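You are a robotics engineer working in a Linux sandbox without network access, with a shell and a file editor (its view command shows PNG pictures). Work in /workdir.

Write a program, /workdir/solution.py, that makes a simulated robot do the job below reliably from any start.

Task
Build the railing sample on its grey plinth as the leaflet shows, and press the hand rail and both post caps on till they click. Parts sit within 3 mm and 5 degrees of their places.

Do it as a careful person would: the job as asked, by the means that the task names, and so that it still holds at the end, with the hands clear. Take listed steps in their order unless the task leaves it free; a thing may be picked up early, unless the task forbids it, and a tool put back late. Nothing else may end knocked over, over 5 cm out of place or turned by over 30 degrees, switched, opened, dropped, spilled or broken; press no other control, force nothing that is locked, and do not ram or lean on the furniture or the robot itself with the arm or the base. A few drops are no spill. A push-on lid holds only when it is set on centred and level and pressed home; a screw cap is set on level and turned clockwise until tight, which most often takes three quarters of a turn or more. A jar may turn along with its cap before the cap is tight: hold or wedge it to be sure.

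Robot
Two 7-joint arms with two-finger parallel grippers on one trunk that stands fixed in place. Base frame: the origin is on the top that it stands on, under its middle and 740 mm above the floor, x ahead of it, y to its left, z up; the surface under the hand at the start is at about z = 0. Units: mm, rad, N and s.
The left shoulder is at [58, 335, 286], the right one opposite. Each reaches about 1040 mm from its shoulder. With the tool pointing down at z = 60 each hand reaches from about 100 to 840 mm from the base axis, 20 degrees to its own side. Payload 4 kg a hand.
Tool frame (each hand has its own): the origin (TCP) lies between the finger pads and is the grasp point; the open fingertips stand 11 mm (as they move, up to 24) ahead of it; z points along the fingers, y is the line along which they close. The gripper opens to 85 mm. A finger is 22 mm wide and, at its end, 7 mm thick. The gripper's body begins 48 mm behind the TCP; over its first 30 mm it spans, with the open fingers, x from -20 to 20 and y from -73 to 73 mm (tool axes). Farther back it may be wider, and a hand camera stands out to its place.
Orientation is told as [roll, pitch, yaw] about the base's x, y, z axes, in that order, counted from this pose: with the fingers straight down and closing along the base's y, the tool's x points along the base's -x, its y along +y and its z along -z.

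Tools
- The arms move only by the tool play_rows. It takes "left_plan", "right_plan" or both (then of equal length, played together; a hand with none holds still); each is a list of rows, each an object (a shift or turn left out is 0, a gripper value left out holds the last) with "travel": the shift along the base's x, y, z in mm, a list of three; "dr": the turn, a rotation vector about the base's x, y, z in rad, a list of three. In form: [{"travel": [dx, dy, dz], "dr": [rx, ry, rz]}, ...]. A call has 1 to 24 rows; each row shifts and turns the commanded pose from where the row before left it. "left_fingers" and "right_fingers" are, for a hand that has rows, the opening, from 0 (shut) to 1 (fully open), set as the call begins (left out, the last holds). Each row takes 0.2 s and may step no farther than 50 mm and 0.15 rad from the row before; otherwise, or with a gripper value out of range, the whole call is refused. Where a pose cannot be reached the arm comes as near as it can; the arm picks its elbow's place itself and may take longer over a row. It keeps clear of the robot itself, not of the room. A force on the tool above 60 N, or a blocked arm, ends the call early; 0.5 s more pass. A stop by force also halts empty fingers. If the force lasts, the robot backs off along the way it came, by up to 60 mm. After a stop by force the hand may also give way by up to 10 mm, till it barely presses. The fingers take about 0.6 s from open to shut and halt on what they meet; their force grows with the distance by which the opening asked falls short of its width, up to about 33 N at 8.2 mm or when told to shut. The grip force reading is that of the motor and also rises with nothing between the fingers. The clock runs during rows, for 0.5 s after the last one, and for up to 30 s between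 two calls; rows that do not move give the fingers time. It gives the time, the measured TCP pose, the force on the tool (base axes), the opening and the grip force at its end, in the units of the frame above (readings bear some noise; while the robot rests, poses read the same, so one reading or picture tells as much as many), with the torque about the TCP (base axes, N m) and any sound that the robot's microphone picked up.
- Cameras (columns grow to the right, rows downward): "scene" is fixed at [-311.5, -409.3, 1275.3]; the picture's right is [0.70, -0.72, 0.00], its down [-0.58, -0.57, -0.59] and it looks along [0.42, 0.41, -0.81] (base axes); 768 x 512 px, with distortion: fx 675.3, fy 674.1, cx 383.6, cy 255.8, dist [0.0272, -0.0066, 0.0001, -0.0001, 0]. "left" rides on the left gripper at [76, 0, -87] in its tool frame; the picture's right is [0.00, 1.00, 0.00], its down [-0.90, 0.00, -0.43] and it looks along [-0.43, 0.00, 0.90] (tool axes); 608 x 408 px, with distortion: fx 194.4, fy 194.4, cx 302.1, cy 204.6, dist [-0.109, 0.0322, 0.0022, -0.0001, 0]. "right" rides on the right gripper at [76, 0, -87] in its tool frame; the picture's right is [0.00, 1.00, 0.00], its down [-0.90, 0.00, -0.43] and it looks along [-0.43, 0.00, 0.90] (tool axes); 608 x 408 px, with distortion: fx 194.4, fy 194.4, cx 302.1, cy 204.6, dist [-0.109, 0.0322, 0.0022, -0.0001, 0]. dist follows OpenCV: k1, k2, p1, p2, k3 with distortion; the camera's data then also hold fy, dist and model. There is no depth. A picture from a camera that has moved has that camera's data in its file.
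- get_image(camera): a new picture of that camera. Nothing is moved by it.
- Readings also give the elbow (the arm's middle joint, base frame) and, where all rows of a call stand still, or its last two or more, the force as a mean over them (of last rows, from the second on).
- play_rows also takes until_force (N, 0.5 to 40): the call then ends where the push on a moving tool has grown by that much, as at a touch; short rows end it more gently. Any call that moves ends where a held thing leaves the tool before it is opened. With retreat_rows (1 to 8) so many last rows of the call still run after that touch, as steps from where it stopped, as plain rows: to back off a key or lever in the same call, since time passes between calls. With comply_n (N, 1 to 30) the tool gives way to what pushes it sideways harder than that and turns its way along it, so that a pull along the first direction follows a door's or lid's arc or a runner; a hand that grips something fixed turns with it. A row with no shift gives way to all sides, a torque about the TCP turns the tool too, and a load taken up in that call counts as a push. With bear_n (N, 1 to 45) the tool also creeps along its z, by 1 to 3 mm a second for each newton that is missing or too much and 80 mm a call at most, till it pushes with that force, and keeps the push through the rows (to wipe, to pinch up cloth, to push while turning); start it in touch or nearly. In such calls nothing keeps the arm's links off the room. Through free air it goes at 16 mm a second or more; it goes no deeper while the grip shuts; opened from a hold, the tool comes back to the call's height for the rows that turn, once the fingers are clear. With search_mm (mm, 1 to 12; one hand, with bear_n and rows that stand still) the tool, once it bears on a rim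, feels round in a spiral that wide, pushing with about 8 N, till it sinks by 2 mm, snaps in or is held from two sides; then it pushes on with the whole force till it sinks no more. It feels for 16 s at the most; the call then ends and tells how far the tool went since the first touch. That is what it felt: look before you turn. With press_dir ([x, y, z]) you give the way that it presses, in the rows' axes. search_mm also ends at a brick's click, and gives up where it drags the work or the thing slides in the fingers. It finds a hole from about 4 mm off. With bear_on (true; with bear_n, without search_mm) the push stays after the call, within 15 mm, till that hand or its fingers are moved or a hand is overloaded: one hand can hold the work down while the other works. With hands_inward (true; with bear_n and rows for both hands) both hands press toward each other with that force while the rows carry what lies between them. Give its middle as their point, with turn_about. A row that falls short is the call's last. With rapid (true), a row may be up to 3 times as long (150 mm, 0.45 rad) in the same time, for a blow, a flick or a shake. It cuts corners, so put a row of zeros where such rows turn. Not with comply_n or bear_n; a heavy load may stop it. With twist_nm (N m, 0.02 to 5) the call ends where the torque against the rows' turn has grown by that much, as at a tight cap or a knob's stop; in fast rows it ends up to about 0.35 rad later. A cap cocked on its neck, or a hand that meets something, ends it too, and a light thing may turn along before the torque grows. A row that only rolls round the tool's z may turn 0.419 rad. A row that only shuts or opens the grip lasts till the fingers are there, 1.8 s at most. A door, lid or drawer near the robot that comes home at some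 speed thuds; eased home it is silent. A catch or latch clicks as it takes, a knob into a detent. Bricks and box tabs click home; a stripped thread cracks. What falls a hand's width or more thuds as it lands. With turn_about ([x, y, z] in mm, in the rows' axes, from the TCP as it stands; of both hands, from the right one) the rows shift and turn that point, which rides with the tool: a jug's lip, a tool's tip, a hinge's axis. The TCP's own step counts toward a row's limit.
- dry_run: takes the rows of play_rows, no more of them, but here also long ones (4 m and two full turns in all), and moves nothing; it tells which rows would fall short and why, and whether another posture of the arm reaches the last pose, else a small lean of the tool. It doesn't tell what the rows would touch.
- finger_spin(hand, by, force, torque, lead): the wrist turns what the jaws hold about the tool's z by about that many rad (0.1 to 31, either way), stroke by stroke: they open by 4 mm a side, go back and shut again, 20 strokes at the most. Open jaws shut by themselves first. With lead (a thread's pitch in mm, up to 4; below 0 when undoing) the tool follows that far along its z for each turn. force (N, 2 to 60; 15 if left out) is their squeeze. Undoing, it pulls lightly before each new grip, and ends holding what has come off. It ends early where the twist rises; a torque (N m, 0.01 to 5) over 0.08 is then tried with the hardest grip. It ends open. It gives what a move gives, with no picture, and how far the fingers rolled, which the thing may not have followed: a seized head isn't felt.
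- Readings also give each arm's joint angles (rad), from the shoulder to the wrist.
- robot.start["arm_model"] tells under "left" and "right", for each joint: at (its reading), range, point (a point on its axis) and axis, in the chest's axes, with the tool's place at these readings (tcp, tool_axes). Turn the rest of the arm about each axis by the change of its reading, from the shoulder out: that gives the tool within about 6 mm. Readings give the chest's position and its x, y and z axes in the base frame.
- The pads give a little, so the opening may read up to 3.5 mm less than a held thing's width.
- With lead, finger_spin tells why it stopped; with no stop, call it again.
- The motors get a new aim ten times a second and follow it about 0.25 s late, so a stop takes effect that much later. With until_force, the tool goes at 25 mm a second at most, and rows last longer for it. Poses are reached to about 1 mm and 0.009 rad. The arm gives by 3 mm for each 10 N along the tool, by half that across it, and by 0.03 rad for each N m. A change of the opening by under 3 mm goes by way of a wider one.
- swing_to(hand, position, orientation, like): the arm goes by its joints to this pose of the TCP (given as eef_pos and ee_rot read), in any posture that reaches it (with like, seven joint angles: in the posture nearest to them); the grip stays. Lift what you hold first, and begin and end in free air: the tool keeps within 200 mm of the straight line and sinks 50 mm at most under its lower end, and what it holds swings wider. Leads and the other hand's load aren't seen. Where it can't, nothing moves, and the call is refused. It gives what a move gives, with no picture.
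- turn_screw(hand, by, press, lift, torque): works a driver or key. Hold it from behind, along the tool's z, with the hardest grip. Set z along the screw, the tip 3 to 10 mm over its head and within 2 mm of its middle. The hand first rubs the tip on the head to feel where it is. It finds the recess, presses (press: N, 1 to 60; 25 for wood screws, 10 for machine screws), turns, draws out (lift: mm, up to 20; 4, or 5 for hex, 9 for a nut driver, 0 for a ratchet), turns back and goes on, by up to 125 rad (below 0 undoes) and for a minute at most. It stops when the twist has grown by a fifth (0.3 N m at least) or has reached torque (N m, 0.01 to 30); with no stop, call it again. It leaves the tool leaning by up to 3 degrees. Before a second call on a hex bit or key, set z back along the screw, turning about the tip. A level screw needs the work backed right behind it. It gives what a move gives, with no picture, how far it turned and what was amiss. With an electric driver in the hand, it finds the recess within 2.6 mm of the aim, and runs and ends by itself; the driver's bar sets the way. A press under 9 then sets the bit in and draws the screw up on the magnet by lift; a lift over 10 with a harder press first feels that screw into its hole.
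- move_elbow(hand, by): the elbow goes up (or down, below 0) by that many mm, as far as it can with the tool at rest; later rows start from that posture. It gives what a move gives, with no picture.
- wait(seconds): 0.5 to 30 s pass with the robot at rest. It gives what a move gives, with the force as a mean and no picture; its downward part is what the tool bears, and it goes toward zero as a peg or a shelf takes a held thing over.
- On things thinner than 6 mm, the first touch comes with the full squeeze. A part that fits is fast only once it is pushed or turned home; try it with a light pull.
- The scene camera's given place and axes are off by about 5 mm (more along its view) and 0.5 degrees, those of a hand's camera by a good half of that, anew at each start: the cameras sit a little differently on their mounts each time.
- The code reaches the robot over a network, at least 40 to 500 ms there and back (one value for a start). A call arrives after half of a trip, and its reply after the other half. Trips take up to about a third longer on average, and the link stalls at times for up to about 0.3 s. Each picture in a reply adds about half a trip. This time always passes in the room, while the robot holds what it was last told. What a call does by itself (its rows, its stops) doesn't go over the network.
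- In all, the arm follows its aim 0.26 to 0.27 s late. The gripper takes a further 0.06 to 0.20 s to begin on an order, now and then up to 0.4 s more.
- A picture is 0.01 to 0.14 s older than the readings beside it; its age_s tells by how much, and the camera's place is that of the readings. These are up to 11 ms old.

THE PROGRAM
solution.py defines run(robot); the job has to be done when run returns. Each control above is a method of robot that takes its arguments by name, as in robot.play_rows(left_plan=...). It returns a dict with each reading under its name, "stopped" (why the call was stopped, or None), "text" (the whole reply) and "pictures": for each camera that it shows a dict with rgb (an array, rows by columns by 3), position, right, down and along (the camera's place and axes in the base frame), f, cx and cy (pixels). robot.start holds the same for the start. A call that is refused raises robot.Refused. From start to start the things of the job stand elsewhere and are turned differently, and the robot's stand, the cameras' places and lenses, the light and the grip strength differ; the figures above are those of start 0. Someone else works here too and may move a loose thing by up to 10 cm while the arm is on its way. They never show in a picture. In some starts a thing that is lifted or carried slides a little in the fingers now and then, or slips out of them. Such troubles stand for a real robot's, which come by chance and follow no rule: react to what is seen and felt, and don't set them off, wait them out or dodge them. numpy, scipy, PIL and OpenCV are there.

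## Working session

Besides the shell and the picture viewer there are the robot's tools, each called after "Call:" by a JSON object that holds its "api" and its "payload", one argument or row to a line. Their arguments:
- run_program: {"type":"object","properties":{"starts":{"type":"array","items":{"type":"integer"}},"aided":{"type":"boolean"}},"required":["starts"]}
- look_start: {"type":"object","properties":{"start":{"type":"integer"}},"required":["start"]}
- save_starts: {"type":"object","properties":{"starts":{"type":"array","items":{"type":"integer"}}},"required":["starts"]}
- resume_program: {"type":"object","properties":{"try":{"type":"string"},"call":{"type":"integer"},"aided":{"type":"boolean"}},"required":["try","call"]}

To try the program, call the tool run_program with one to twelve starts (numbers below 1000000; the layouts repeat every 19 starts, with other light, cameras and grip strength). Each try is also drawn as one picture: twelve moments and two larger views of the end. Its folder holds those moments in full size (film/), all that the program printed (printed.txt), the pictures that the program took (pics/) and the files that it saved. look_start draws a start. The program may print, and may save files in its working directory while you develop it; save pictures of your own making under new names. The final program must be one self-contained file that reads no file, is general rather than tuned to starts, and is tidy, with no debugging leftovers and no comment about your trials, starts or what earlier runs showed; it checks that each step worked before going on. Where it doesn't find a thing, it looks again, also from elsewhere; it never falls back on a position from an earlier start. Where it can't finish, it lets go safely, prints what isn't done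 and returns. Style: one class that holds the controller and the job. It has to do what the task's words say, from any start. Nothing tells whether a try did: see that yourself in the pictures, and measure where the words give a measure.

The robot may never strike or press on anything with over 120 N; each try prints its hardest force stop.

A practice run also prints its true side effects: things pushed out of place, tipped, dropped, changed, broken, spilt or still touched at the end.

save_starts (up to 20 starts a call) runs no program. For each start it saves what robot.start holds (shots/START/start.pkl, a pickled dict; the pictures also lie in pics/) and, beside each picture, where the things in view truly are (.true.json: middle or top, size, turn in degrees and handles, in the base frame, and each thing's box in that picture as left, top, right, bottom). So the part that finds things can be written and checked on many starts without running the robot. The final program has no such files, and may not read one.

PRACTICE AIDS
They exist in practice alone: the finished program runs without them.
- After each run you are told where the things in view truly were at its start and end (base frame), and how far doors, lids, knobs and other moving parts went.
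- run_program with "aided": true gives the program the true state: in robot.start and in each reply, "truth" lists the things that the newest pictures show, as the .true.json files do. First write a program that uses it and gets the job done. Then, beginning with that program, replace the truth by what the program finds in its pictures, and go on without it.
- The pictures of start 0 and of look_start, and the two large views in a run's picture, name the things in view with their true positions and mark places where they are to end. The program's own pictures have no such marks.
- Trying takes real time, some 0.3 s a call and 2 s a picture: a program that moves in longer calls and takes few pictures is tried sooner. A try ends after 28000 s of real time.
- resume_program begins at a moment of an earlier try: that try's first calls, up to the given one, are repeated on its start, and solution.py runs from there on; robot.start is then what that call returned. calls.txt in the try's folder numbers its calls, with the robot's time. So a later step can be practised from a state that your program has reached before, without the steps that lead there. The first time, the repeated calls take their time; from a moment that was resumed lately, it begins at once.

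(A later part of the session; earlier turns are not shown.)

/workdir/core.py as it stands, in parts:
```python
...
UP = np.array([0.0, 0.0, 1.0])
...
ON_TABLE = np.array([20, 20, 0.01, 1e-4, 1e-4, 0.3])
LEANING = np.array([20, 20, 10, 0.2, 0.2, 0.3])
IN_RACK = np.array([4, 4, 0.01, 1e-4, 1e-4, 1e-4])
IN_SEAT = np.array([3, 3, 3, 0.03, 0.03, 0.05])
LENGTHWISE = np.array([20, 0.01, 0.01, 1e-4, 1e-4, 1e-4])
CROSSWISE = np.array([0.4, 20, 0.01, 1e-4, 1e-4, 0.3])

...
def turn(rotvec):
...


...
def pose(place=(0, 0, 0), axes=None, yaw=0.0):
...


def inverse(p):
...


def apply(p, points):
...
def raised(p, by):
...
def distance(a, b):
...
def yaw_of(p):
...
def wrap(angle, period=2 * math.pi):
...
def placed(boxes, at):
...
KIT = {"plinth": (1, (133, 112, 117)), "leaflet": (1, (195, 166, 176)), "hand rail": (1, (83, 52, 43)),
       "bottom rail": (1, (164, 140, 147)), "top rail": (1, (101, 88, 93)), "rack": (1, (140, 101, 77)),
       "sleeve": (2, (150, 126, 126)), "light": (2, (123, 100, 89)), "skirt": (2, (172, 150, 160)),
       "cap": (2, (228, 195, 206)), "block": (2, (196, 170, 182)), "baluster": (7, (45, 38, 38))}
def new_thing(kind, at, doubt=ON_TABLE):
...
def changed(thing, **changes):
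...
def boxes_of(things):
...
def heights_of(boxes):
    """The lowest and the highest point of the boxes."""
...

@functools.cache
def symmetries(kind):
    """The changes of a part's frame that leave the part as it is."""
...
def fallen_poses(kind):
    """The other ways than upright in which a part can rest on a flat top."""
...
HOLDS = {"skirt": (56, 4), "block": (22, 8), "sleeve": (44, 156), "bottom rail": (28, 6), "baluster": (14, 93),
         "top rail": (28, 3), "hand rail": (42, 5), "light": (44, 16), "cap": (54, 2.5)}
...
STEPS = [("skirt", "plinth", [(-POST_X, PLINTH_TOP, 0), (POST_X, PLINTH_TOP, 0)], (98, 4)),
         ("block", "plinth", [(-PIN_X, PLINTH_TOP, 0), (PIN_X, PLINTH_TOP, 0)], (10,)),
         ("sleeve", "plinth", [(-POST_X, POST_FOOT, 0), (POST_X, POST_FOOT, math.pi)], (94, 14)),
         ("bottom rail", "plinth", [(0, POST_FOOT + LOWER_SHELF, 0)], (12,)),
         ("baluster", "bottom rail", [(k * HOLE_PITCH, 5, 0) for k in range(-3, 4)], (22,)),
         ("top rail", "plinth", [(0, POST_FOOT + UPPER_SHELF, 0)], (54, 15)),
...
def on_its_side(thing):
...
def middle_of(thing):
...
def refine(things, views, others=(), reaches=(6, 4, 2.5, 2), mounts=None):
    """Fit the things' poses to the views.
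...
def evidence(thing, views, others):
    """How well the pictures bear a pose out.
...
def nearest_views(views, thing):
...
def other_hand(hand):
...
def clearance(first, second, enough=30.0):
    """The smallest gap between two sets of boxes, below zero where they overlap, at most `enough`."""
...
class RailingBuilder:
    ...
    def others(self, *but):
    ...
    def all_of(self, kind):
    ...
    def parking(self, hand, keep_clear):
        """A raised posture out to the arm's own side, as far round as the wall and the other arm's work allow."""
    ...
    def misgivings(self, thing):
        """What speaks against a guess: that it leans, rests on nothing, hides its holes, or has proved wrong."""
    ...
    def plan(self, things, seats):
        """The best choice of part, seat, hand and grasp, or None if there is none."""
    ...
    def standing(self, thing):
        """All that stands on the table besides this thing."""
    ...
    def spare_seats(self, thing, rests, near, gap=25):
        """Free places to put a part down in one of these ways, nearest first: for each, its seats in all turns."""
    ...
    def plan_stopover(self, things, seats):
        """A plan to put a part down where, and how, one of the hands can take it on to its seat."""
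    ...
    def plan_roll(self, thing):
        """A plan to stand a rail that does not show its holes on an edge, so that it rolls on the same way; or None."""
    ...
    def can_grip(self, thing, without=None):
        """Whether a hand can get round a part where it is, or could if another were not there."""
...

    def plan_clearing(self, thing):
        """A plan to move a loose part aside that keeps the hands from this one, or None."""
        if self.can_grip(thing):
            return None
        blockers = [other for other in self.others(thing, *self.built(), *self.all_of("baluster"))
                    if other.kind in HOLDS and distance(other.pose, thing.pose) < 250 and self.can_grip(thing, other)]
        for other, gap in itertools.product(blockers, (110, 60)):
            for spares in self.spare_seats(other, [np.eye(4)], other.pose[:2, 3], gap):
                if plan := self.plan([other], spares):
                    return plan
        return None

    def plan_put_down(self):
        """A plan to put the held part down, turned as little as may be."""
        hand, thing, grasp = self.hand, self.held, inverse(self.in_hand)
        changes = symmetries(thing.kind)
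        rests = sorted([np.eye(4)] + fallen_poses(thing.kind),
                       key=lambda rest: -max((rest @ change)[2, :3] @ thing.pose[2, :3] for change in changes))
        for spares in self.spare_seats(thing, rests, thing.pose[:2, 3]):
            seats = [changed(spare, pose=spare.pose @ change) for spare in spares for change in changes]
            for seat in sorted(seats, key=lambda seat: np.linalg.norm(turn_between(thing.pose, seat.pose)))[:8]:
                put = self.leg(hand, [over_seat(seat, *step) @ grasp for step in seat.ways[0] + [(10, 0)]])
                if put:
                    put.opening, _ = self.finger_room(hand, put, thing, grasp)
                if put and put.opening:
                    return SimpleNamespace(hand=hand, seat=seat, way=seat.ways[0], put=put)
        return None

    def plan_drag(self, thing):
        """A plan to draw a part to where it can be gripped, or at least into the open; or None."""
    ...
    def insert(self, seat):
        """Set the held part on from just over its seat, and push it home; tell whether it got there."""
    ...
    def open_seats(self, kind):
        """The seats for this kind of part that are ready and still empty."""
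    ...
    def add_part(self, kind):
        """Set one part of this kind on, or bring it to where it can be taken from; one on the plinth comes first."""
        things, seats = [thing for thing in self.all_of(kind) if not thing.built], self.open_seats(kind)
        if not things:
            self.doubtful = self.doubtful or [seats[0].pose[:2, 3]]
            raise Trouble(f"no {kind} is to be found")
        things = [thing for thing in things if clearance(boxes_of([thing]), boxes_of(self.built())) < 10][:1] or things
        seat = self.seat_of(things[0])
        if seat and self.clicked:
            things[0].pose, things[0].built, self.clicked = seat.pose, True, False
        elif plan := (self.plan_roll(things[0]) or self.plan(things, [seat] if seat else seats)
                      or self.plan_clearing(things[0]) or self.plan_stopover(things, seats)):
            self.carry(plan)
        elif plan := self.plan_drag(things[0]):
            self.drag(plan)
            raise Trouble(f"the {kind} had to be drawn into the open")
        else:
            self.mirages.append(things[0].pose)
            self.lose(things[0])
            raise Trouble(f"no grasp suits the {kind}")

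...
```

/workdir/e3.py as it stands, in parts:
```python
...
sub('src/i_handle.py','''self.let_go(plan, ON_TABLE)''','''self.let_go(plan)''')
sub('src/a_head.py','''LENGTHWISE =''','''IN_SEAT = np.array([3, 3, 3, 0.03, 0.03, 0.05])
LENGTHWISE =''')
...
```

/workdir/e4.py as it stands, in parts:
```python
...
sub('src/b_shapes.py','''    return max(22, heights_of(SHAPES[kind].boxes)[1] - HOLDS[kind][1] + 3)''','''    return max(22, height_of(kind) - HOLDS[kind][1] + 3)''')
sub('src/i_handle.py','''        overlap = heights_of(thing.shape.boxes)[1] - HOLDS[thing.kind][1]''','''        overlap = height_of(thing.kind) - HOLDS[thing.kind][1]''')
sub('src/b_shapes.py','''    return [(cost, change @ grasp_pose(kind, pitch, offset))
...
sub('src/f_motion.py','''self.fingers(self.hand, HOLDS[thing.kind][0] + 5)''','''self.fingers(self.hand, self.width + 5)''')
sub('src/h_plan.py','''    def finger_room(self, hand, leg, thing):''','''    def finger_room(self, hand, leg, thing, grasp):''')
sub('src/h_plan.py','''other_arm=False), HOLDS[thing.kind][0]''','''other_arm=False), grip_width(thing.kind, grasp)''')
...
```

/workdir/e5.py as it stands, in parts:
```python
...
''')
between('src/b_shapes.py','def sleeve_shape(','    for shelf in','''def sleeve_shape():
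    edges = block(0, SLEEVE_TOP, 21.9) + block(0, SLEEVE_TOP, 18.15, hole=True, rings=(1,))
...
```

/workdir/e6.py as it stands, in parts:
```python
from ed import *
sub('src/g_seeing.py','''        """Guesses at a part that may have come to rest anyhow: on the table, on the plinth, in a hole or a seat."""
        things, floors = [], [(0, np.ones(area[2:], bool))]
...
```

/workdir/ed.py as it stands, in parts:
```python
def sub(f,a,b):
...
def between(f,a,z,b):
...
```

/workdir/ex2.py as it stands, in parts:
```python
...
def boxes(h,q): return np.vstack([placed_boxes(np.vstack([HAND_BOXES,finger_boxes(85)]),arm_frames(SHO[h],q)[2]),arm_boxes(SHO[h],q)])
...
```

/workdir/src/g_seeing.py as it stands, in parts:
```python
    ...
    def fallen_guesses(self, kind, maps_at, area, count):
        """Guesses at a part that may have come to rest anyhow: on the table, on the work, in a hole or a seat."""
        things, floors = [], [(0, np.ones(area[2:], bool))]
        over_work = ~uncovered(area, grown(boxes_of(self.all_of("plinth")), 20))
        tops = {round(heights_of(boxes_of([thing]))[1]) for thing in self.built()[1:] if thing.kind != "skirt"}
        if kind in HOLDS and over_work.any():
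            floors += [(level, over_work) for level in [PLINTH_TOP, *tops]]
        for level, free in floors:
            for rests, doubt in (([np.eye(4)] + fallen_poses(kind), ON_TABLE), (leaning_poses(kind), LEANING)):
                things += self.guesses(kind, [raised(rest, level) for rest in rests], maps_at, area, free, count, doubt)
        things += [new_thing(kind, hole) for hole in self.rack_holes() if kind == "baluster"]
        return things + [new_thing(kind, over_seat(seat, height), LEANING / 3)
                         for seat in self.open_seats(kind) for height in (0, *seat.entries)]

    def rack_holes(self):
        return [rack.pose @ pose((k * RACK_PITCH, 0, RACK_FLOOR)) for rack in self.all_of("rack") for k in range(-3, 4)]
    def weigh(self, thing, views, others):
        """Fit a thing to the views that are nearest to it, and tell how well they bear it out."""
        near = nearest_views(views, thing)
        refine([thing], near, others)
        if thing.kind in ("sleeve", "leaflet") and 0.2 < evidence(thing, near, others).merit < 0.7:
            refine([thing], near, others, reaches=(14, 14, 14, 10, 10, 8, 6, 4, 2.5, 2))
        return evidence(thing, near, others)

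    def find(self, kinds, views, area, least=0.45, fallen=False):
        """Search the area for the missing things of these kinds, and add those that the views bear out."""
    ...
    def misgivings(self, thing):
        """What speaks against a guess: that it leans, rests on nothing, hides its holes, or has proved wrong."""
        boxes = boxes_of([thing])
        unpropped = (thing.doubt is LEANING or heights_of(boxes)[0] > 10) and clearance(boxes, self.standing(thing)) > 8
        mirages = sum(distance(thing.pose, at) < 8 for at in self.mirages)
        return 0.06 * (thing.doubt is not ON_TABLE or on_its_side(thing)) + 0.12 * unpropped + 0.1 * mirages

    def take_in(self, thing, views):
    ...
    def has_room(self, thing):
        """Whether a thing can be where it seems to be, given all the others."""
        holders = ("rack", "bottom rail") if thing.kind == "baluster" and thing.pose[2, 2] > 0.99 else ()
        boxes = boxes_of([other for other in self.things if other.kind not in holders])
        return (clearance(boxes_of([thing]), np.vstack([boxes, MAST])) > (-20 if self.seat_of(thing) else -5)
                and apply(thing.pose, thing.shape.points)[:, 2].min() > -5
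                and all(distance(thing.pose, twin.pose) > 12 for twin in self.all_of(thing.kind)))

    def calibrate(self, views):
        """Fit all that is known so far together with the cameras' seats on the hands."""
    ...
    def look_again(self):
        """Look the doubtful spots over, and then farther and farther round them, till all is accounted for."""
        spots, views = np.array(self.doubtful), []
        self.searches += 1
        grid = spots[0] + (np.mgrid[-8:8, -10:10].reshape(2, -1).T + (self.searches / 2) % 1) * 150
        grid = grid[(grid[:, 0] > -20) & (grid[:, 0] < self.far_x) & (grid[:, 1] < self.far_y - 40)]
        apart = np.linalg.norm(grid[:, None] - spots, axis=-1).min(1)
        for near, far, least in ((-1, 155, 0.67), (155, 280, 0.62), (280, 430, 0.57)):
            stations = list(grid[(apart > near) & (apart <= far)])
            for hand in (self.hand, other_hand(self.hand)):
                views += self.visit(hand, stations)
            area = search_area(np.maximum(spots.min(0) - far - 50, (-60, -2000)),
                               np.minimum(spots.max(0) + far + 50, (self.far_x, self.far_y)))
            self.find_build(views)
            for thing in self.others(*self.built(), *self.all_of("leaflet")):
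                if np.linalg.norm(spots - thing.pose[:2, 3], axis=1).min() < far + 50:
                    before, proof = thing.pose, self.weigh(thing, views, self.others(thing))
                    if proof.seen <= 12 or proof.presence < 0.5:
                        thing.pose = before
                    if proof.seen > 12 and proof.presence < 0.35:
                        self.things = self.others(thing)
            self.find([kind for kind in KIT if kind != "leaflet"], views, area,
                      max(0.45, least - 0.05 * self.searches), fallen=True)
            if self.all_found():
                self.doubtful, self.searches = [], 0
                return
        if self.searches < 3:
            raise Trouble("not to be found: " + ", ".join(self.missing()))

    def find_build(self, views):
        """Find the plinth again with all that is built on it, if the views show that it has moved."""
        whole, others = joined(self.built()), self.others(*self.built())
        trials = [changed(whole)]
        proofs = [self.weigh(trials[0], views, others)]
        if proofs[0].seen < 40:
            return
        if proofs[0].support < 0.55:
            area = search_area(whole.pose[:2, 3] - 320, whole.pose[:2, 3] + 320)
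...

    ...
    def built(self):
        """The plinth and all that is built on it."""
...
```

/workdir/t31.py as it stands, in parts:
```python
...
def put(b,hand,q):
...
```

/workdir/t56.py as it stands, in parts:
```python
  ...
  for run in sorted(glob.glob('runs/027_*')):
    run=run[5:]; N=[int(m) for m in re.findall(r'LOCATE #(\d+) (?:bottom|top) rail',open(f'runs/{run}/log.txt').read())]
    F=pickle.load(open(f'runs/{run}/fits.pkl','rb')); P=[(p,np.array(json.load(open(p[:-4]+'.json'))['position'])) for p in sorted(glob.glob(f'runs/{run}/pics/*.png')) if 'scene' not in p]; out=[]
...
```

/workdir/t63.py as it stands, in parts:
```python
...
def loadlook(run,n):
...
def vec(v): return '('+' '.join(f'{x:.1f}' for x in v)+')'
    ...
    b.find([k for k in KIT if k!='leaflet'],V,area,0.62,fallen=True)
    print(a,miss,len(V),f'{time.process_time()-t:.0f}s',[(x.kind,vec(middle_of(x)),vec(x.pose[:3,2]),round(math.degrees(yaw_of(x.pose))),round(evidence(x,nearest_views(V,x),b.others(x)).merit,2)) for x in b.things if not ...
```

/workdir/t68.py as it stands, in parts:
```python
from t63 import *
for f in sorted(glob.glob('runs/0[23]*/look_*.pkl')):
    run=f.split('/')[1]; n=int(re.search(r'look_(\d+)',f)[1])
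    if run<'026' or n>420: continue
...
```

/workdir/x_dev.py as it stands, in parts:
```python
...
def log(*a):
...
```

View /workdir/v/m.png

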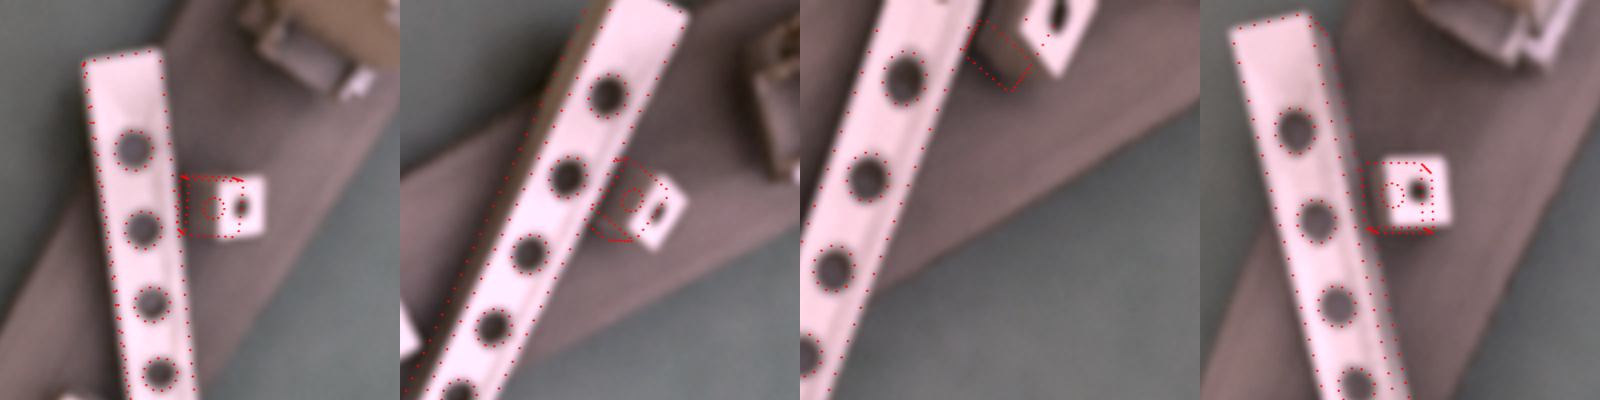

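```bash
cd /workdir; cat > e7.py <<'EOF'
from ed import *
sub('src/a_head.py','''IN_SEAT = np.array([3, 3, 3, 0.03, 0.03, 0.05])
''','''IN_SEAT = np.array([3, 3, 3, 0.03, 0.03, 0.05])
ON_PIN = np.array([2, 2, 1, 1e-4, 1e-4, 0.3])
''')
sub('src/b_shapes.py','''@functools.cache
def leaning_poses(kind):''','''def rests_of(thing):
    """All the ways in which a part can rest on a flat top, the one most like its present pose first."""
    return sorted([np.eye(4)] + fallen_poses(thing.kind),
                  key=lambda rest: -max((rest @ each)[2, :3] @ thing.pose[2, :3] for each in symmetries(thing.kind)))


def laid_on(boxes, at):
    """The pose in which a rail comes to rest on upright boxes, if it sinks onto them from a level one."""
    steps = np.arange(-126, 127, 2)
    spots = apply(at, steps[:, None] * (1, 0, 0))
    local = np.einsum("nbi,bij->nbj", spots[:, None] - boxes[:, :3], boxes[:, 6:].reshape(-1, 3, 3))
    tops = ((np.abs(local) < boxes[:, 3:6] + 1)[..., :2].all(-1) * (boxes[:, 2] + boxes[:, 5])).max(1)
    height, slope = min(((tops - slope * steps).max(), slope) for slope in np.arange(-0.5, 0.5, 0.005))
    return raised(at, height - at[2, 3]) @ pose(axes=turn((0, -math.atan(slope), 0)))


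@functools.cache
def leaning_poses(kind):''')
sub('src/g_seeing.py','''        things += [new_thing(kind, hole) for hole in self.rack_holes() if kind == "baluster"]
''','''        things += [new_thing(kind, hole) for hole in self.rack_holes() if kind == "baluster"]
        if "rail" in kind and over_work.any():
            rests = [laid_on(boxes_of(self.built()), self.built()[0].pose @ pose((x, 0, 0))) for x in range(-96, 97, 8)]
            things += [new_thing(kind, rest @ pose(yaw=yaw), LEANING) for rest in rests for yaw in (-0.07, 0, 0.07)]
''')
sub('src/g_seeing.py','''        if thing.kind in ("sleeve", "leaflet") and 0.2 < evidence(thing, near, others).merit < 0.7:
            refine([thing], near, others, reaches=(14, 14, 14, 10, 10, 8, 6, 4, 2.5, 2))
        return evidence(thing, near, others)
''','''        proof = evidence(thing, near, others)
        if proof.merit < 0.7 and (thing.pose[2, 3] > 150 or thing.kind in ("sleeve", "leaflet") and proof.merit > 0.2):
            refine([thing], near, others, reaches=(14, 14, 14, 10, 10, 8, 6, 4, 2.5, 2))
            return evidence(thing, near, others)
        return proof
''')
sub('src/g_seeing.py','''                self.doubtful, self.searches = [], 0
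                return
''','''                self.doubtful, self.searches = [], 0
                self.check_blocks(views)
                return
''')
sub('src/g_seeing.py','''    def find_build(self, views):''','''    def check_blocks(self, views):
        """A falling part can turn or tilt a foot block on its pin: if the views show that, it has to be set anew."""
        for thing in [thing for thing in self.all_of("block") if thing.built and self.open_seats("bottom rail")]:
            trials = [changed(thing, pose=thing.pose @ pose(yaw=k * math.pi / 8), doubt=ON_PIN) for k in range(4)]
            proofs = [self.weigh(trial, views, self.others(thing)) for trial in trials]
            best, proof = max(zip(trials, proofs), key=lambda pair: pair[1].votes)
            turned = abs(wrap(yaw_of(best.pose) - yaw_of(thing.pose), math.pi / 2)) > 0.08
            if proof.seen > 20 and (turned or proof.support < 0.5):
                thing.pose, thing.built = best.pose, False

    def find_build(self, views):''')
between('src/h_plan.py','    def plan_clearing(self, thing):','        for spares in self.spare_seats(thing, rests, thing.pose[:2, 3]):\n            seats','''    def neighbours(self, thing, gap):
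        """The loose parts within this gap of a part, other than balusters that stand in their rack."""
        return [other for other in self.others(thing, *self.built()) if other.kind in HOLDS
                and clearance(boxes_of([other]), boxes_of([thing]), gap) < gap
                and not (other.kind == "baluster" and other.pose[2, 2] > 0.99)]

    def plan_aside(self, things):
        """A plan to move one of these parts to a free place, lying about as it does now; or None."""
        for thing, gap in itertools.product(things, (110, 60)):
            for spares in self.spare_seats(thing, rests_of(thing)[:1], thing.pose[:2, 3], gap):
                if plan := self.plan([thing], spares):
                    return plan
        return None

    def plan_clearing(self, thing):
        """A plan to move a loose part aside that keeps the hands from this one, or None."""
        if self.can_grip(thing):
            return None
        return self.plan_aside([other for other in self.neighbours(thing, 200) if self.can_grip(thing, other)])

    def plan_put_down(self):
        """A plan to put the held part down, turned as little as may be."""
        hand, thing, grasp = self.hand, self.held, inverse(self.in_hand)
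''')
sub('src/h_plan.py','''        for spares in self.spare_seats(thing, rests, thing.pose[:2, 3]):
            seats = [changed(spare, pose=spare.pose @ change) for spare in spares for change in changes]
''','''        for spares in self.spare_seats(thing, rests_of(thing), thing.pose[:2, 3]):
            seats = [changed(spare, pose=spare.pose @ change) for spare in spares for change in symmetries(thing.kind)]
''')
sub('src/i_handle.py','''        elif plan := (self.plan_roll(things[0]) or self.plan(things, [seat] if seat else seats)
                      or self.plan_clearing(things[0]) or self.plan_stopover(things, seats)):
            self.carry(plan)
        elif plan := self.plan_drag(things[0]):
''','''        elif plan := (seat and self.plan_aside(self.neighbours(things[0], 12)) or self.plan_roll(things[0])
                      or self.plan(things, [seat] if seat else seats) or self.plan_clearing(things[0])
                      or self.plan_stopover(things, seats)):
            self.carry(plan)
        elif plan := not seat and self.plan_drag(things[0]):
''')
EOF
python e7.py; python build.py x_dev.py; awk 'length>120' core.py; grep -n "def clearance" -A28 src/e_arm.py
cat > t70.py <<'EOF'
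from t63 import *
from t31 import put
for a in sys.argv[1:]:
    run,n=a.split(':'); n=int(n); b,V,area=loadlook(run,n); old=list(b.things); t0=time.process_time()
    b.find([k for k in KIT if k!='leaflet'],V,area,0.52,fallen=True); b.check_blocks(V); b.clicked=False
    print(a,f'{time.process_time()-t0:.0f}s',[(x.kind,vec(middle_of(x)),vec(x.pose[:3,2]),round(math.degrees(yaw_of(x.pose)))) for x in b.things if not any(x is o for o in old)],[(t.built,round(math.degrees(yaw_of(t.pose)))) for t in b.all_of('block')])
    def carry(p):
        print('   carry',p.thing.kind,p.hand,'grasp',vec(p.grasp[:3,3]),vec(p.pick.tools[-1][:3,2]),'to',vec(p.seat.pose[:3,3]),vec(p.seat.pose[2,:3]),f'cost {p.cost:.1f}',p.pick.opening,p.put.opening,f'{time.process_time()-t0:.0f}s')
        p.thing.pose=p.seat.pose; p.thing.built=bool(p.seat.host); put(b,other_hand(p.hand),b.parking(other_hand(p.hand),p.room)); put(b,p.hand,p.put.chain[0])
    b.carry=carry
    try:
        for _ in range(3):
            b.add_part(next(part for part,*_ in STEPS if b.open_seats(part)))
    except Exception as e: print('   ',repr(e))
    sys.stdout.flush()
EOF
(timeout 500 python t70.py 031_start116:297 031_start116:628 031_start121:238 > v/a.txt 2>&1 & timeout 500 python t70.py 031_start120:203 031_start122:283 031_start125:184 > v/b.txt 2>&1; wait); cat v/a.txt v/b.txt
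```

```text
103:def clearance(first, second, enough=30.0):
104-    """The smallest gap between two sets of boxes, below zero where they overlap, at most `enough`."""
105-    def extent(boxes):
106-        return np.einsum("nij,nj->ni", np.abs(boxes[:, 6:].reshape(-1, 3, 3)), boxes[:, 3:6])
107-
108-    if not len(first) or not len(second):
109-        return enough
110-    near = (np.abs(first[:, None, :3] - second[:, :3]) < extent(first)[:, None] + extent(second) + enough).all(-1)
111-    if not near.any():
112-        return enough
113-    i, j = np.nonzero(near)
114-    a, b = first[i], second[j]
115-    axes_a, axes_b = a[:, 6:].reshape(-1, 3, 3), b[:, 6:].reshape(-1, 3, 3)
116-    rows_a, rows_b = axes_a.transpose(0, 2, 1), axes_b.transpose(0, 2, 1)
117-    crossed = np.cross(rows_a[:, :, None], rows_b[:, None]).reshape(-1, 9, 3)
118-    crossed = np.where(np.linalg.norm(crossed, axis=-1, keepdims=True) > 1e-3, unit(crossed), rows_a[:, :1])
119-    tests = np.concatenate([rows_a, rows_b, crossed], 1)
120-    gaps = (np.abs(tests @ (b - a)[:, :3, None]) - np.abs(tests @ axes_a) @ a[:, 3:6, None]
121-            - np.abs(tests @ axes_b) @ b[:, 3:6, None])
122-    return min(enough, float(gaps.max(1).min()))
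123-
124-
125-# ---------------------------------------------------------------------------- carrying a part low
126-
127-def relief(boxes, corner, size, underside=False):
128-    """A map in cells of 5 mm: the highest top of the boxes over each cell, or their lowest underside."""
129-    out = np.full(size, np.inf if underside else 0, np.float32)
130-    corners = corners_of(boxes)
131-    levels = corners[..., 2].min(1) if underside else corners[..., 2].max(1)
031_start116:297 14s [('bottom rail', '(385.6 64.7 65.5)', '(-0.0 -0.0 1.0)', 114)] [(True, 91), (True, 91)]
   carry bottom rail left grasp (0.0 0.0 30.0) (0.0 0.0 -1.0) to (383.6 68.1 51.9) (0.0 -0.0 1.0) cost 0.8 44 44 14s
   carry baluster right grasp (0.0 0.0 117.5) (-0.0 -0.0 -1.0) to (384.8 -24.3 56.9) (0.0 -0.0 1.0) cost 1.1 30 30 15s
   carry baluster right grasp (0.0 0.0 117.5) (0.0 -0.0 -1.0) to (384.4 6.5 56.9) (0.0 -0.0 1.0) cost 1.2 30 30 15s
031_start116:628 18s [('top rail', '(385.1 96.2 213.9)', '(-0.0 -0.2 1.0)', 95)] [(True, 91), (True, 91)]
   carry top rail left grasp (0.0 0.0 27.0) (0.0 0.2 -1.0) to (383.5 67.9 168.6) (-0.0 -0.0 1.0) cost 1.0 44 44 18s
   carry hand rail left grasp (0.0 0.0 27.6) (0.0 -0.0 -1.0) to (383.5 67.9 176.6) (-0.0 -0.0 1.0) cost 1.2 58 58 18s
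   carry light left grasp (0.0 0.0 38.4) (0.0 -0.0 -1.0) to (385.4 -82.1 210.7) (-0.0 -0.0 1.0) cost 0.4 60 60 18s
031_start121:238 16s [('bottom rail', '(385.6 122.8 235.5)', '(0.0 -0.0 1.0)', 150)] [(True, 90), (True, 90)]
   carry bottom rail left grasp (0.0 0.0 30.0) (-0.0 0.0 -1.0) to (387.5 -29.1 52.2) (0.0 0.0 1.0) cost 0.9 44 44 16s
   carry baluster right grasp (0.0 0.0 117.5) (-0.0 -0.0 -1.0) to (387.7 -121.5 57.2) (0.0 0.0 1.0) cost 0.6 30 30 16s
   carry baluster right grasp (0.0 0.0 117.5) (-0.0 -0.0 -1.0) to (387.6 -90.7 57.2) (0.0 0.0 1.0) cost 0.4 30 30 16s
031_start120:203 14s [('bottom rail', '(360.6 488.3 42.0)', '(-0.7 -0.7 0.0)', -47)] [(False, 123), (True, 90)]
   carry bottom rail left grasp (0.0 28.0 13.5) (-0.0 -0.0 -1.0) to (583.5 340.0 14.0) (0.0 1.0 0.0) cost 0.3 37.0 43.0 14s
   carry block left grasp (3.6 -0.0 34.0) (-0.2 -0.1 -1.0) to (387.6 413.8 28.2) (-0.0 -0.0 1.0) cost 2.1 38 38 14s
   carry bottom rail left grasp (0.0 28.0 13.5) (0.0 0.0 -1.0) to (564.6 334.6 10.9) (0.0 0.6 0.8) cost 1.3 43.0 37.0 14s
031_start122:283 14s [('bottom rail', '(356.7 176.1 42.0)', '(0.7 0.7 -0.0)', 137)] [(True, 90), (False, 137)]
   carry bottom rail left grasp (0.0 28.0 13.5) (-0.0 -0.0 -1.0) to (616.5 -20.0 14.0) (0.0 1.0 0.0) cost 0.6 43.0 43.0 14s
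   carry block left grasp (3.6 -0.0 34.0) (-0.1 -0.1 -1.0) to (386.2 114.7 26.9) (0.0 0.0 1.0) cost 2.2 38 38 15s
   carry bottom rail left grasp (-3.6 29.7 13.5) (0.0 0.2 -1.0) to (622.4 -20.0 10.9) (0.0 0.6 0.8) cost 4.0 43.0 37.0 15s
031_start125:184 15s [('bottom rail', '(369.0 84.5 41.5)', '(0.0 0.0 1.0)', 129)] [(True, 90), (False, 134)]
   carry bottom rail left grasp (-25.0 0.0 30.0) (-0.0 -0.0 -1.0) to (210.0 -20.0 0.0) (0.0 0.0 1.0) cost 1.6 44 44 15s
   carry block left grasp (3.6 -0.0 34.0) (-0.1 -0.1 -1.0) to (387.1 14.9 27.8) (0.0 -0.0 1.0) cost 2.1 38 38 15s
   carry bottom rail left grasp (0.0 0.0 30.0) (0.0 0.0 -1.0) to (387.0 69.9 51.8) (0.0 -0.0 1.0) cost 0.8 44 44 15s
```

```bash
cd /workdir; cat > t71.py <<'EOF'
from t63 import *
half=int(sys.argv[1]); jobs=[]
for d in sorted(glob.glob('runs/03[01]_*')):
    run=d.split('/')[1]; L=open(d+'/log.txt').read().split('\n'); looks=sorted(int(re.search(r'look_(\d+)',f)[1]) for f in glob.glob(d+'/look_*.pkl'))
    starts=[(i,int(re.match(r'LOOK #(\d+)',l)[1])) for i,l in enumerate(L) if l.startswith('LOOK')]
    for i,n in starts:
        end=next((l for l in L[i+1:] if l.startswith(('FOUND','TROUBLE'))),'')
        nxt=min([m for j,m in starts if m>n]+[99999]); mine=[m for m in looks if n<=m<nxt]
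        if end.startswith('FOUND [(') and mine: jobs.append((run,mine[-1],len(mine),end[6:]))
print(len(jobs))
for run,n,k,was in jobs[half::2]:
    b,V,area=loadlook(run,n); old=list(b.things); t=time.process_time()
    b.find([k for k in KIT if k!='leaflet'],V,area,max(0.45,(0.67,0.62,0.57)[min(k,3)-1]-0.05*(b.searches+1)),fallen=True); b.check_blocks(V)
    now=[(x.kind,apply(x.pose,x.shape.inner.mean(0)),x.pose[:3,2]) for x in b.things if not any(x is o for o in old)]
    W=[(a,np.array(p.strip('()').split(),float)) for a,p,z in eval(was)]
    same=len(W)==len(now) and all(any(a==c and np.linalg.norm(p-q)<4 for c,q,z in now) for a,p in W)
    print(run,n,f'{time.process_time()-t:.0f}s','same' if same else f'DIFF {was} -> {[(a,vec(p),vec(z)) for a,p,z in now]}',[t.built for t in b.all_of('block')] if b.open_seats('bottom rail') else '',flush=True)
EOF
(timeout 570 python t71.py 0 > v/a.txt 2>&1 & timeout 570 python t71.py 1 > v/b.txt 2>&1; wait); cat v/a.txt v/b.txt
```

```text
85
030_start104 283 9s same 
030_start104 507 11s same 
030_start105 620 1s same 
030_start107 90 1s same [False, False]
030_start111 326 6s same 
030_start111 631 23s same 
030_start115 54 1s same [False, False]
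031_start116 50 2s same [False, False]
031_start116 159 2s same [True, False]
031_start117 49 2s same [False, False]
031_start117 462 7s same 
031_start117 632 16s same 
031_start118 130 1s same [False, False]
031_start118 379 8s same 
031_start118 522 29s same 
031_start119 107 1s same [False, False]
031_start119 852 50s DIFF [('cap', '(404.8 -483.0 27.5)', '(0.0 1.0 -0.2)')] -> [] 
031_start119 1075 1s DIFF [('cap', '(413.8 -550.4 26.9)', '(-0.0 1.0 -0.0)')] -> [] 
031_start120 233 18s same [False, True]
031_start120 574 16s same 
031_start121 71 2s same [False, False]
031_start122 77 2s same [False, False]
031_start122 146 1s same [False, False]
031_start122 283 18s same [True, False]
031_start122 340 14s same [True, False]
031_start122 631 14s same 
031_start122 668 12s same 
031_start123 116 2s same [False, False]
031_start123 258 35s same [True, True]
031_start123 381 8s DIFF [('baluster', '(402.3 229.8 34.8)', '(-0.0 1.0 -0.0)')] -> [('baluster', '(489.6 68.7 62.3)', '(-0.0 0.0 1.0)')] 
031_start123 399 8s DIFF [('baluster', '(403.7 174.5 34.8)', '(-0.0 1.0 0.0)')] -> [('baluster', '(404.2 140.3 34.8)', '(-0.0 1.0 -0.0)')] 
031_start123 417 8s DIFF [('baluster', '(405.3 106.6 38.9)', '(-0.0 1.0 0.0)')] -> [('baluster', '(403.5 162.2 34.8)', '(-0.0 1.0 0.0)')] 
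031_start123 435 8s same 
031_start123 596 8s same 
031_start123 758 14s same 
031_start123 818 12s same 
031_start124 323 9s same 
031_start124 593 1s same 
031_start125 184 18s same [True, False]
031_start125 423 22s same 
031_start125 545 29s same 
031_start125 556 1s DIFF [('light', '(123.1 564.9 22.2)', '(0.0 -0.0 1.0)')] -> [] 
031_start125 616 9s same 
85
030_start104 368 7s same 
030_start105 410 6s same 
030_start106 510 1s same 
030_start111 286 7s same 
030_start111 450 30s same 
030_start113 40 2s same [False, False]
030_start115 230 35s same [True, True]
031_start116 93 2s same [False, False]
031_start116 402 17s DIFF [('bottom rail', '(397.9 36.6 65.1)', '(0.0 -0.0 1.0)')] -> [('bottom rail', '(385.6 64.7 65.5)', '(0.0 -0.0 1.0)')] [True, True]
031_start117 334 7s same 
031_start117 587 13s same 
031_start118 49 2s same [False, False]
031_start118 221 38s same [True, True]
031_start118 458 7s same 
031_start118 641 16s same 
031_start119 302 7s same 
031_start119 1007 3s DIFF [('cap', '(573.3 -698.0 24.1)', '(-0.0 0.8 -0.5)')] -> [] 
031_start120 203 17s same [False, True]
031_start120 301 9s same 
031_start120 597 17s same 
031_start121 135 2s same [True, False]
031_start122 126 1s same [False, False]
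031_start122 186 2s same [True, False]
031_start122 312 14s same [True, False]
031_start122 366 14s same [True, False]
031_start122 648 10s same 
031_start122 732 18s same 
031_start123 167 1s same [False, False]
031_start123 372 7s DIFF [('baluster', '(401.7 218.5 34.8)', '(-0.0 1.0 -0.0)')] -> [('baluster', '(489.2 69.0 62.3)', '(-0.0 -0.0 1.0)')] 
031_start123 390 8s DIFF [('baluster', '(405.1 125.2 41.5)', '(-0.0 1.0 0.0)')] -> [('baluster', '(489.6 68.8 62.3)', '(-0.0 -0.0 1.0)')] 
031_start123 408 8s DIFF [('baluster', '(403.2 204.6 34.8)', '(-0.0 1.0 -0.0)')] -> [('baluster', '(403.6 161.9 34.8)', '(-0.0 1.0 -0.0)')] 
031_start123 426 8s DIFF [('baluster', '(404.2 140.2 34.8)', '(-0.0 1.0 -0.0)')] -> [('baluster', '(405.6 113.8 38.6)', '(-0.0 1.0 0.0)')] 
031_start123 529 7s same 
031_start123 712 59s same 
031_start123 800 15s same 
031_start124 100 1s same [False, False]
031_start124 510 13s same 
031_start124 616 12s same 
031_start125 377 16s same 
031_start125 463 12s same 
031_start125 551 1s same 
031_start125 568 12s DIFF [('light', '(122.7 566.0 25.8)', '(-0.1 0.3 -0.9)')] -> [] 
```

```bash
cd /workdir; grep -E "DROP|LOOK|FOUND|TROUBLE|PICK|DRAG" runs/031_start123/log.txt | awk '/#3[4-9][0-9]|#4[0-4][0-9]|FOUND|DROP/' | cut -c1-170 | sed -n 6,48p; echo; grep -E "DROP|LOOK|FOUND|TROUBLE|PICK|DRAG" runs/031_start125/log.txt | tail -32 | cut -c1-170
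mkdir -p old; cat src_v10/*.py > old/core.py; cat > t72.py <<'EOF'
import sys
if sys.argv[1]=='old': sys.path.insert(0,'/workdir/old')
from t63 import *
print(core.__file__)
for a in sys.argv[2:]:
    run,n=a.split(':'); b,V,area=loadlook(run,int(n)); old=list(b.things)
    b.find([k for k in KIT if k!='leaflet'],V,area,0.45,fallen=True)
    print(a,b.searches,[(x.kind,vec(middle_of(x)),vec(x.pose[:3,2]),round(evidence(x,nearest_views(V,x),b.others(x)).merit,2),b.misgivings(x)) for x in b.things if not any(x is o for o in old)],flush=True)
EOF
(python t72.py old 031_start125:556 031_start125:568 031_start123:372 031_start123:381 031_start123:399 > v/a.txt & python t72.py new 031_start125:556 031_start125:568 031_start123:372 031_start123:381 031_start123:399 > v/b.txt; wait); cat v/a.txt v/b.txt
```

```text
FOUND [('sleeve', '(211.2 114.8 86.8)', '(-0.0 -0.0 1.0)')]
PICK #348 baluster left (389.9 -129.1 8.0) pitch 0.0 open 30 30 to (387.7 108.1 57.0) cost 0.3 cpu 59
DROP baluster (489.1 69.7 34.5)
TROUBLE #363 test drop at (489.2 70.4 153.2)
LOOK #364 [[489.0, 70.0]]
FOUND [('baluster', '(401.7 218.5 34.8)', '(-0.0 1.0 -0.0)')]
TROUBLE #372 no grasp suits the baluster
LOOK #373 [[402.0, 156.0]]
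FOUND [('baluster', '(402.3 229.8 34.8)', '(-0.0 1.0 -0.0)')]
TROUBLE #381 no grasp suits the baluster
LOOK #382 [[403.0, 167.0]]
FOUND [('baluster', '(405.1 125.2 41.5)', '(-0.0 1.0 0.0)')]
TROUBLE #390 no grasp suits the baluster
LOOK #391 [[406.0, 63.0]]
FOUND [('baluster', '(403.7 174.5 34.8)', '(-0.0 1.0 0.0)')]
TROUBLE #399 no grasp suits the baluster
LOOK #400 [[405.0, 112.0]]
FOUND [('baluster', '(403.2 204.6 34.8)', '(-0.0 1.0 -0.0)')]
TROUBLE #408 no grasp suits the baluster
LOOK #409 [[403.0, 142.0]]
FOUND [('baluster', '(405.3 106.6 38.9)', '(-0.0 1.0 0.0)')]
TROUBLE #417 no grasp suits the baluster
LOOK #418 [[406.0, 44.0]]
FOUND [('baluster', '(404.2 140.2 34.8)', '(-0.0 1.0 -0.0)')]
TROUBLE #426 no grasp suits the baluster
LOOK #427 [[405.0, 78.0]]
FOUND [('baluster', '(489.8 68.6 62.3)', '(-0.0 -0.0 1.0)')]
PICK #435 baluster left (489.8 68.6 -0.0) pitch 0.0 open 30 30 to (388.0 138.7 57.0) cost 0.3 cpu 153
DROP baluster (501.3 119.2 35.2)
FOUND [('baluster', '(501.4 118.2 62.3)', '(-0.0 0.0 1.0)')]
FOUND [('baluster', '(516.7 -19.1 62.3)', '(-0.0 -0.0 1.0)')]
DROP hand rail (392.1 259.5 243.4)
FOUND [('hand rail', '(229.1 273.5 24.8)', '(-0.1 -0.1 1.0)')]
DROP light (310.2 19.8 235.4)
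FOUND [('light', '(309.7 20.0 22.2)', '(-0.0 -0.0 1.0)')]
FOUND [('light', '(147.0 33.1 21.8)', '(-0.4 -0.9 0.0)')]
FOUND [('light', '(195.3 32.5 21.8)', '(-0.5 -0.9 -0.0)')]

LOOK #415 [[386.0, 78.0]]
FOUND [('hand rail', '(538.5 106.3 12.3)', '(-0.0 0.0 1.0)')]
PICK #423 hand rail left (538.5 106.3 0.0) pitch 0.0 open 58 58 to (386.9 69.6 176.1) cost 1.5 cpu 57
PICK #444 light left (578.0 -124.8 -0.0) pitch 0.0 open 60 60 to (386.8 -80.2 210.0) cost 0.8 cpu 58
DROP light (489.3 -103.5 194.9)
TROUBLE #454 test drop at (489.2 -103.3 233.6)
LOOK #455 [[489.0, -103.0]]
FOUND [('light', '(489.3 -103.7 22.2)', '(-0.0 -0.0 1.0)')]
PICK #463 light left (489.3 -103.7 -0.0) pitch 0.0 open 60 60 to (386.8 -80.2 210.0) cost 0.4 cpu 61
PICK #484 light left (98.5 26.6 -0.0) pitch -0.4 open 60 60 to (386.9 219.9 210.2) cost 3.5 cpu 62
DROP light (259.4 164.3 183.9)
TROUBLE #496 test drop at (266.2 164.2 224.6)
LOOK #497 [[259.0, 164.0]]
FOUND [('light', '(123.1 564.9 22.2)', '(0.0 -0.0 1.0)')]
TROUBLE #545 no grasp suits the light
LOOK #546 [[123.0, 565.0]]
FOUND [('light', '(123.3 565.0 22.2)', '(0.0 -0.0 1.0)')]
TROUBLE #551 no grasp suits the light
LOOK #552 [[123.0, 565.0]]
FOUND [('light', '(123.1 564.9 22.2)', '(0.0 -0.0 1.0)')]
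TROUBLE #556 no grasp suits the light
LOOK #557 [[123.0, 565.0]]
FOUND [('light', '(122.7 566.0 25.8)', '(-0.1 0.3 -0.9)')]
PICK #568 light right (125.9 559.7 46.8) pitch -2.35 open 60 60 to (270.0 379.5 21.8) cost 26.0 cpu 114
TROUBLE #590 the right arm finds no free way at (218.6 525.6 265.1)
PICK #599 light right (209.9 456.4 41.0) pitch 2.54 open 60 60 to (255.5 325.5 21.8) cost 23.5 cpu 124
TROUBLE #604 the light is not where it was at (209.6 447.1 77.1)
LOOK #605 [[210.0, 456.0]]
FOUND [('light', '(209.0 457.1 22.2)', '(0.0 -0.0 1.0)')]
PICK #616 light left (209.0 457.1 -0.0) pitch -0.4 open 60 60 to (386.9 219.8 210.2) cost 3.9 cpu 128
PICK #636 cap left (168.2 238.2 0.0) pitch -0.4 open 70 70 to (386.3 220.4 244.2) cost 3.9 cpu 128
PICK #654 cap left (289.3 542.9 0.0) pitch -0.6 open 70 70 to (386.4 -79.1 244.1) cost 4.9 cpu 129
/workdir/old/core.py
031_start125:556 0 [('light', '(123.0 564.5 24.9)', '(0.6 0.1 0.8)', np.float64(0.63), 0.06)]
031_start125:568 0 [('light', '(123.0 565.5 27.4)', '(-0.1 0.3 -0.9)', np.float64(0.63), 0.06)]
031_start123:372 0 [('baluster', '(489.2 69.0 63.0)', '(-0.0 -0.0 1.0)', np.float64(0.72), 0.0)]
031_start123:381 0 [('baluster', '(489.6 68.7 63.0)', '(-0.0 0.0 1.0)', np.float64(0.76), 0.0)]
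031_start123:399 0 [('baluster', '(404.2 140.9 34.8)', '(-0.0 1.0 -0.0)', np.float64(0.79), 0.0)]
/workdir/core.py
031_start125:556 0 [('light', '(123.0 564.5 24.9)', '(0.6 0.1 0.8)', np.float64(0.63), 0.06)]
031_start125:568 0 [('light', '(123.0 565.5 27.4)', '(-0.1 0.3 -0.9)', np.float64(0.63), 0.06)]
031_start123:372 0 [('baluster', '(489.2 69.0 63.0)', '(-0.0 -0.0 1.0)', np.float64(0.72), np.float64(0.0))]
031_start123:381 0 [('baluster', '(489.6 68.7 63.0)', '(-0.0 0.0 1.0)', np.float64(0.76), np.float64(0.0))]
031_start123:399 0 [('baluster', '(404.2 141.0 34.8)', '(-0.0 1.0 -0.0)', np.float64(0.78), 0.0)]
```

```bash
cd /workdir; cat > e8.py <<'EOF'
from ed import *
sub('src/g_seeing.py','''        holders = ("rack", "bottom rail") if thing.kind == "baluster" and thing.pose[2, 2] > 0.99 else ()
        boxes = boxes_of([other for other in self.things if other.kind not in holders])
''','''        holders = ("rack", "bottom rail") if thing.kind == "baluster" and thing.pose[2, 2] > 0.99 else ()
        boxes = boxes_of([other for other in self.things if other.kind not in holders])
        if thing.kind == "baluster" and abs(thing.pose[2, 2]) < 0.3:  # the dark gap under the rail looks like one
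            lifted = placed(boxes_of([thing]), pose(UP * 25))
            if thing.pose[2, 3] < 52 and clearance(lifted, boxes_of(self.all_of("bottom rail"))) < 0:
                return False
''')
EOF
python - <<'EOF'
import sys; sys.path.insert(0,'/workdir')
from ed import *
sub('src/g_seeing.py','''        unpropped = (thing.doubt is LEANING or heights_of(boxes)[0] > 10) and clearance(boxes, self.standing(thing)) > 8
        mirages = sum(distance(thing.pose, at) < 8 for at in self.mirages)
        return 0.06 * (thing.doubt is not ON_TABLE or on_its_side(thing)) + 0.12 * unpropped + 0.1 * mirages
''','''        low, high = heights_of(boxes)
        unpropped = (thing.doubt is LEANING or low > 10) and clearance(boxes, self.standing(thing)) > 8
        shadow = (thing.kind == "baluster" and high < 60  # the dark gap under the bottom rail looks much like one
                  and clearance(placed(boxes, pose(UP * 25)), boxes_of(self.all_of("bottom rail"))) < 0)
        mirages = sum(distance(thing.pose, at) < 8 for at in self.mirages)
        return (0.06 * (thing.doubt is not ON_TABLE or on_its_side(thing)) + 0.12 * unpropped + 0.4 * shadow
                + 0.1 * mirages)
''')
EOF
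CHAOS=0.22 python build.py x_dev.py; awk 'length>120' core.py
(python t72.py new 031_start123:390 031_start123:399 031_start123:408 > v/a.txt & python t72.py new 031_start123:417 031_start123:426 031_start123:529  > v/b.txt; wait); cat v/a.txt v/b.txt
```

```text
/workdir/core.py
031_start123:390 0 [('baluster', '(489.6 68.8 63.0)', '(-0.0 -0.0 1.0)', np.float64(0.81), np.float64(0.0))]
031_start123:399 0 [('baluster', '(489.5 68.9 63.0)', '(-0.0 0.0 1.0)', np.float64(0.73), np.float64(0.0))]
031_start123:408 0 [('baluster', '(489.4 68.7 63.0)', '(-0.0 -0.0 1.0)', np.float64(0.73), np.float64(0.0))]
/workdir/core.py
031_start123:417 0 [('baluster', '(489.4 68.8 63.0)', '(-0.0 0.0 1.0)', np.float64(0.78), np.float64(0.0))]
031_start123:426 0 [('baluster', '(489.4 68.8 63.0)', '(-0.0 0.0 1.0)', np.float64(0.74), np.float64(0.0))]
031_start123:529 0 [('baluster', '(501.4 118.2 63.0)', '(-0.0 0.0 1.0)', np.float64(0.74), np.float64(0.0))]
```

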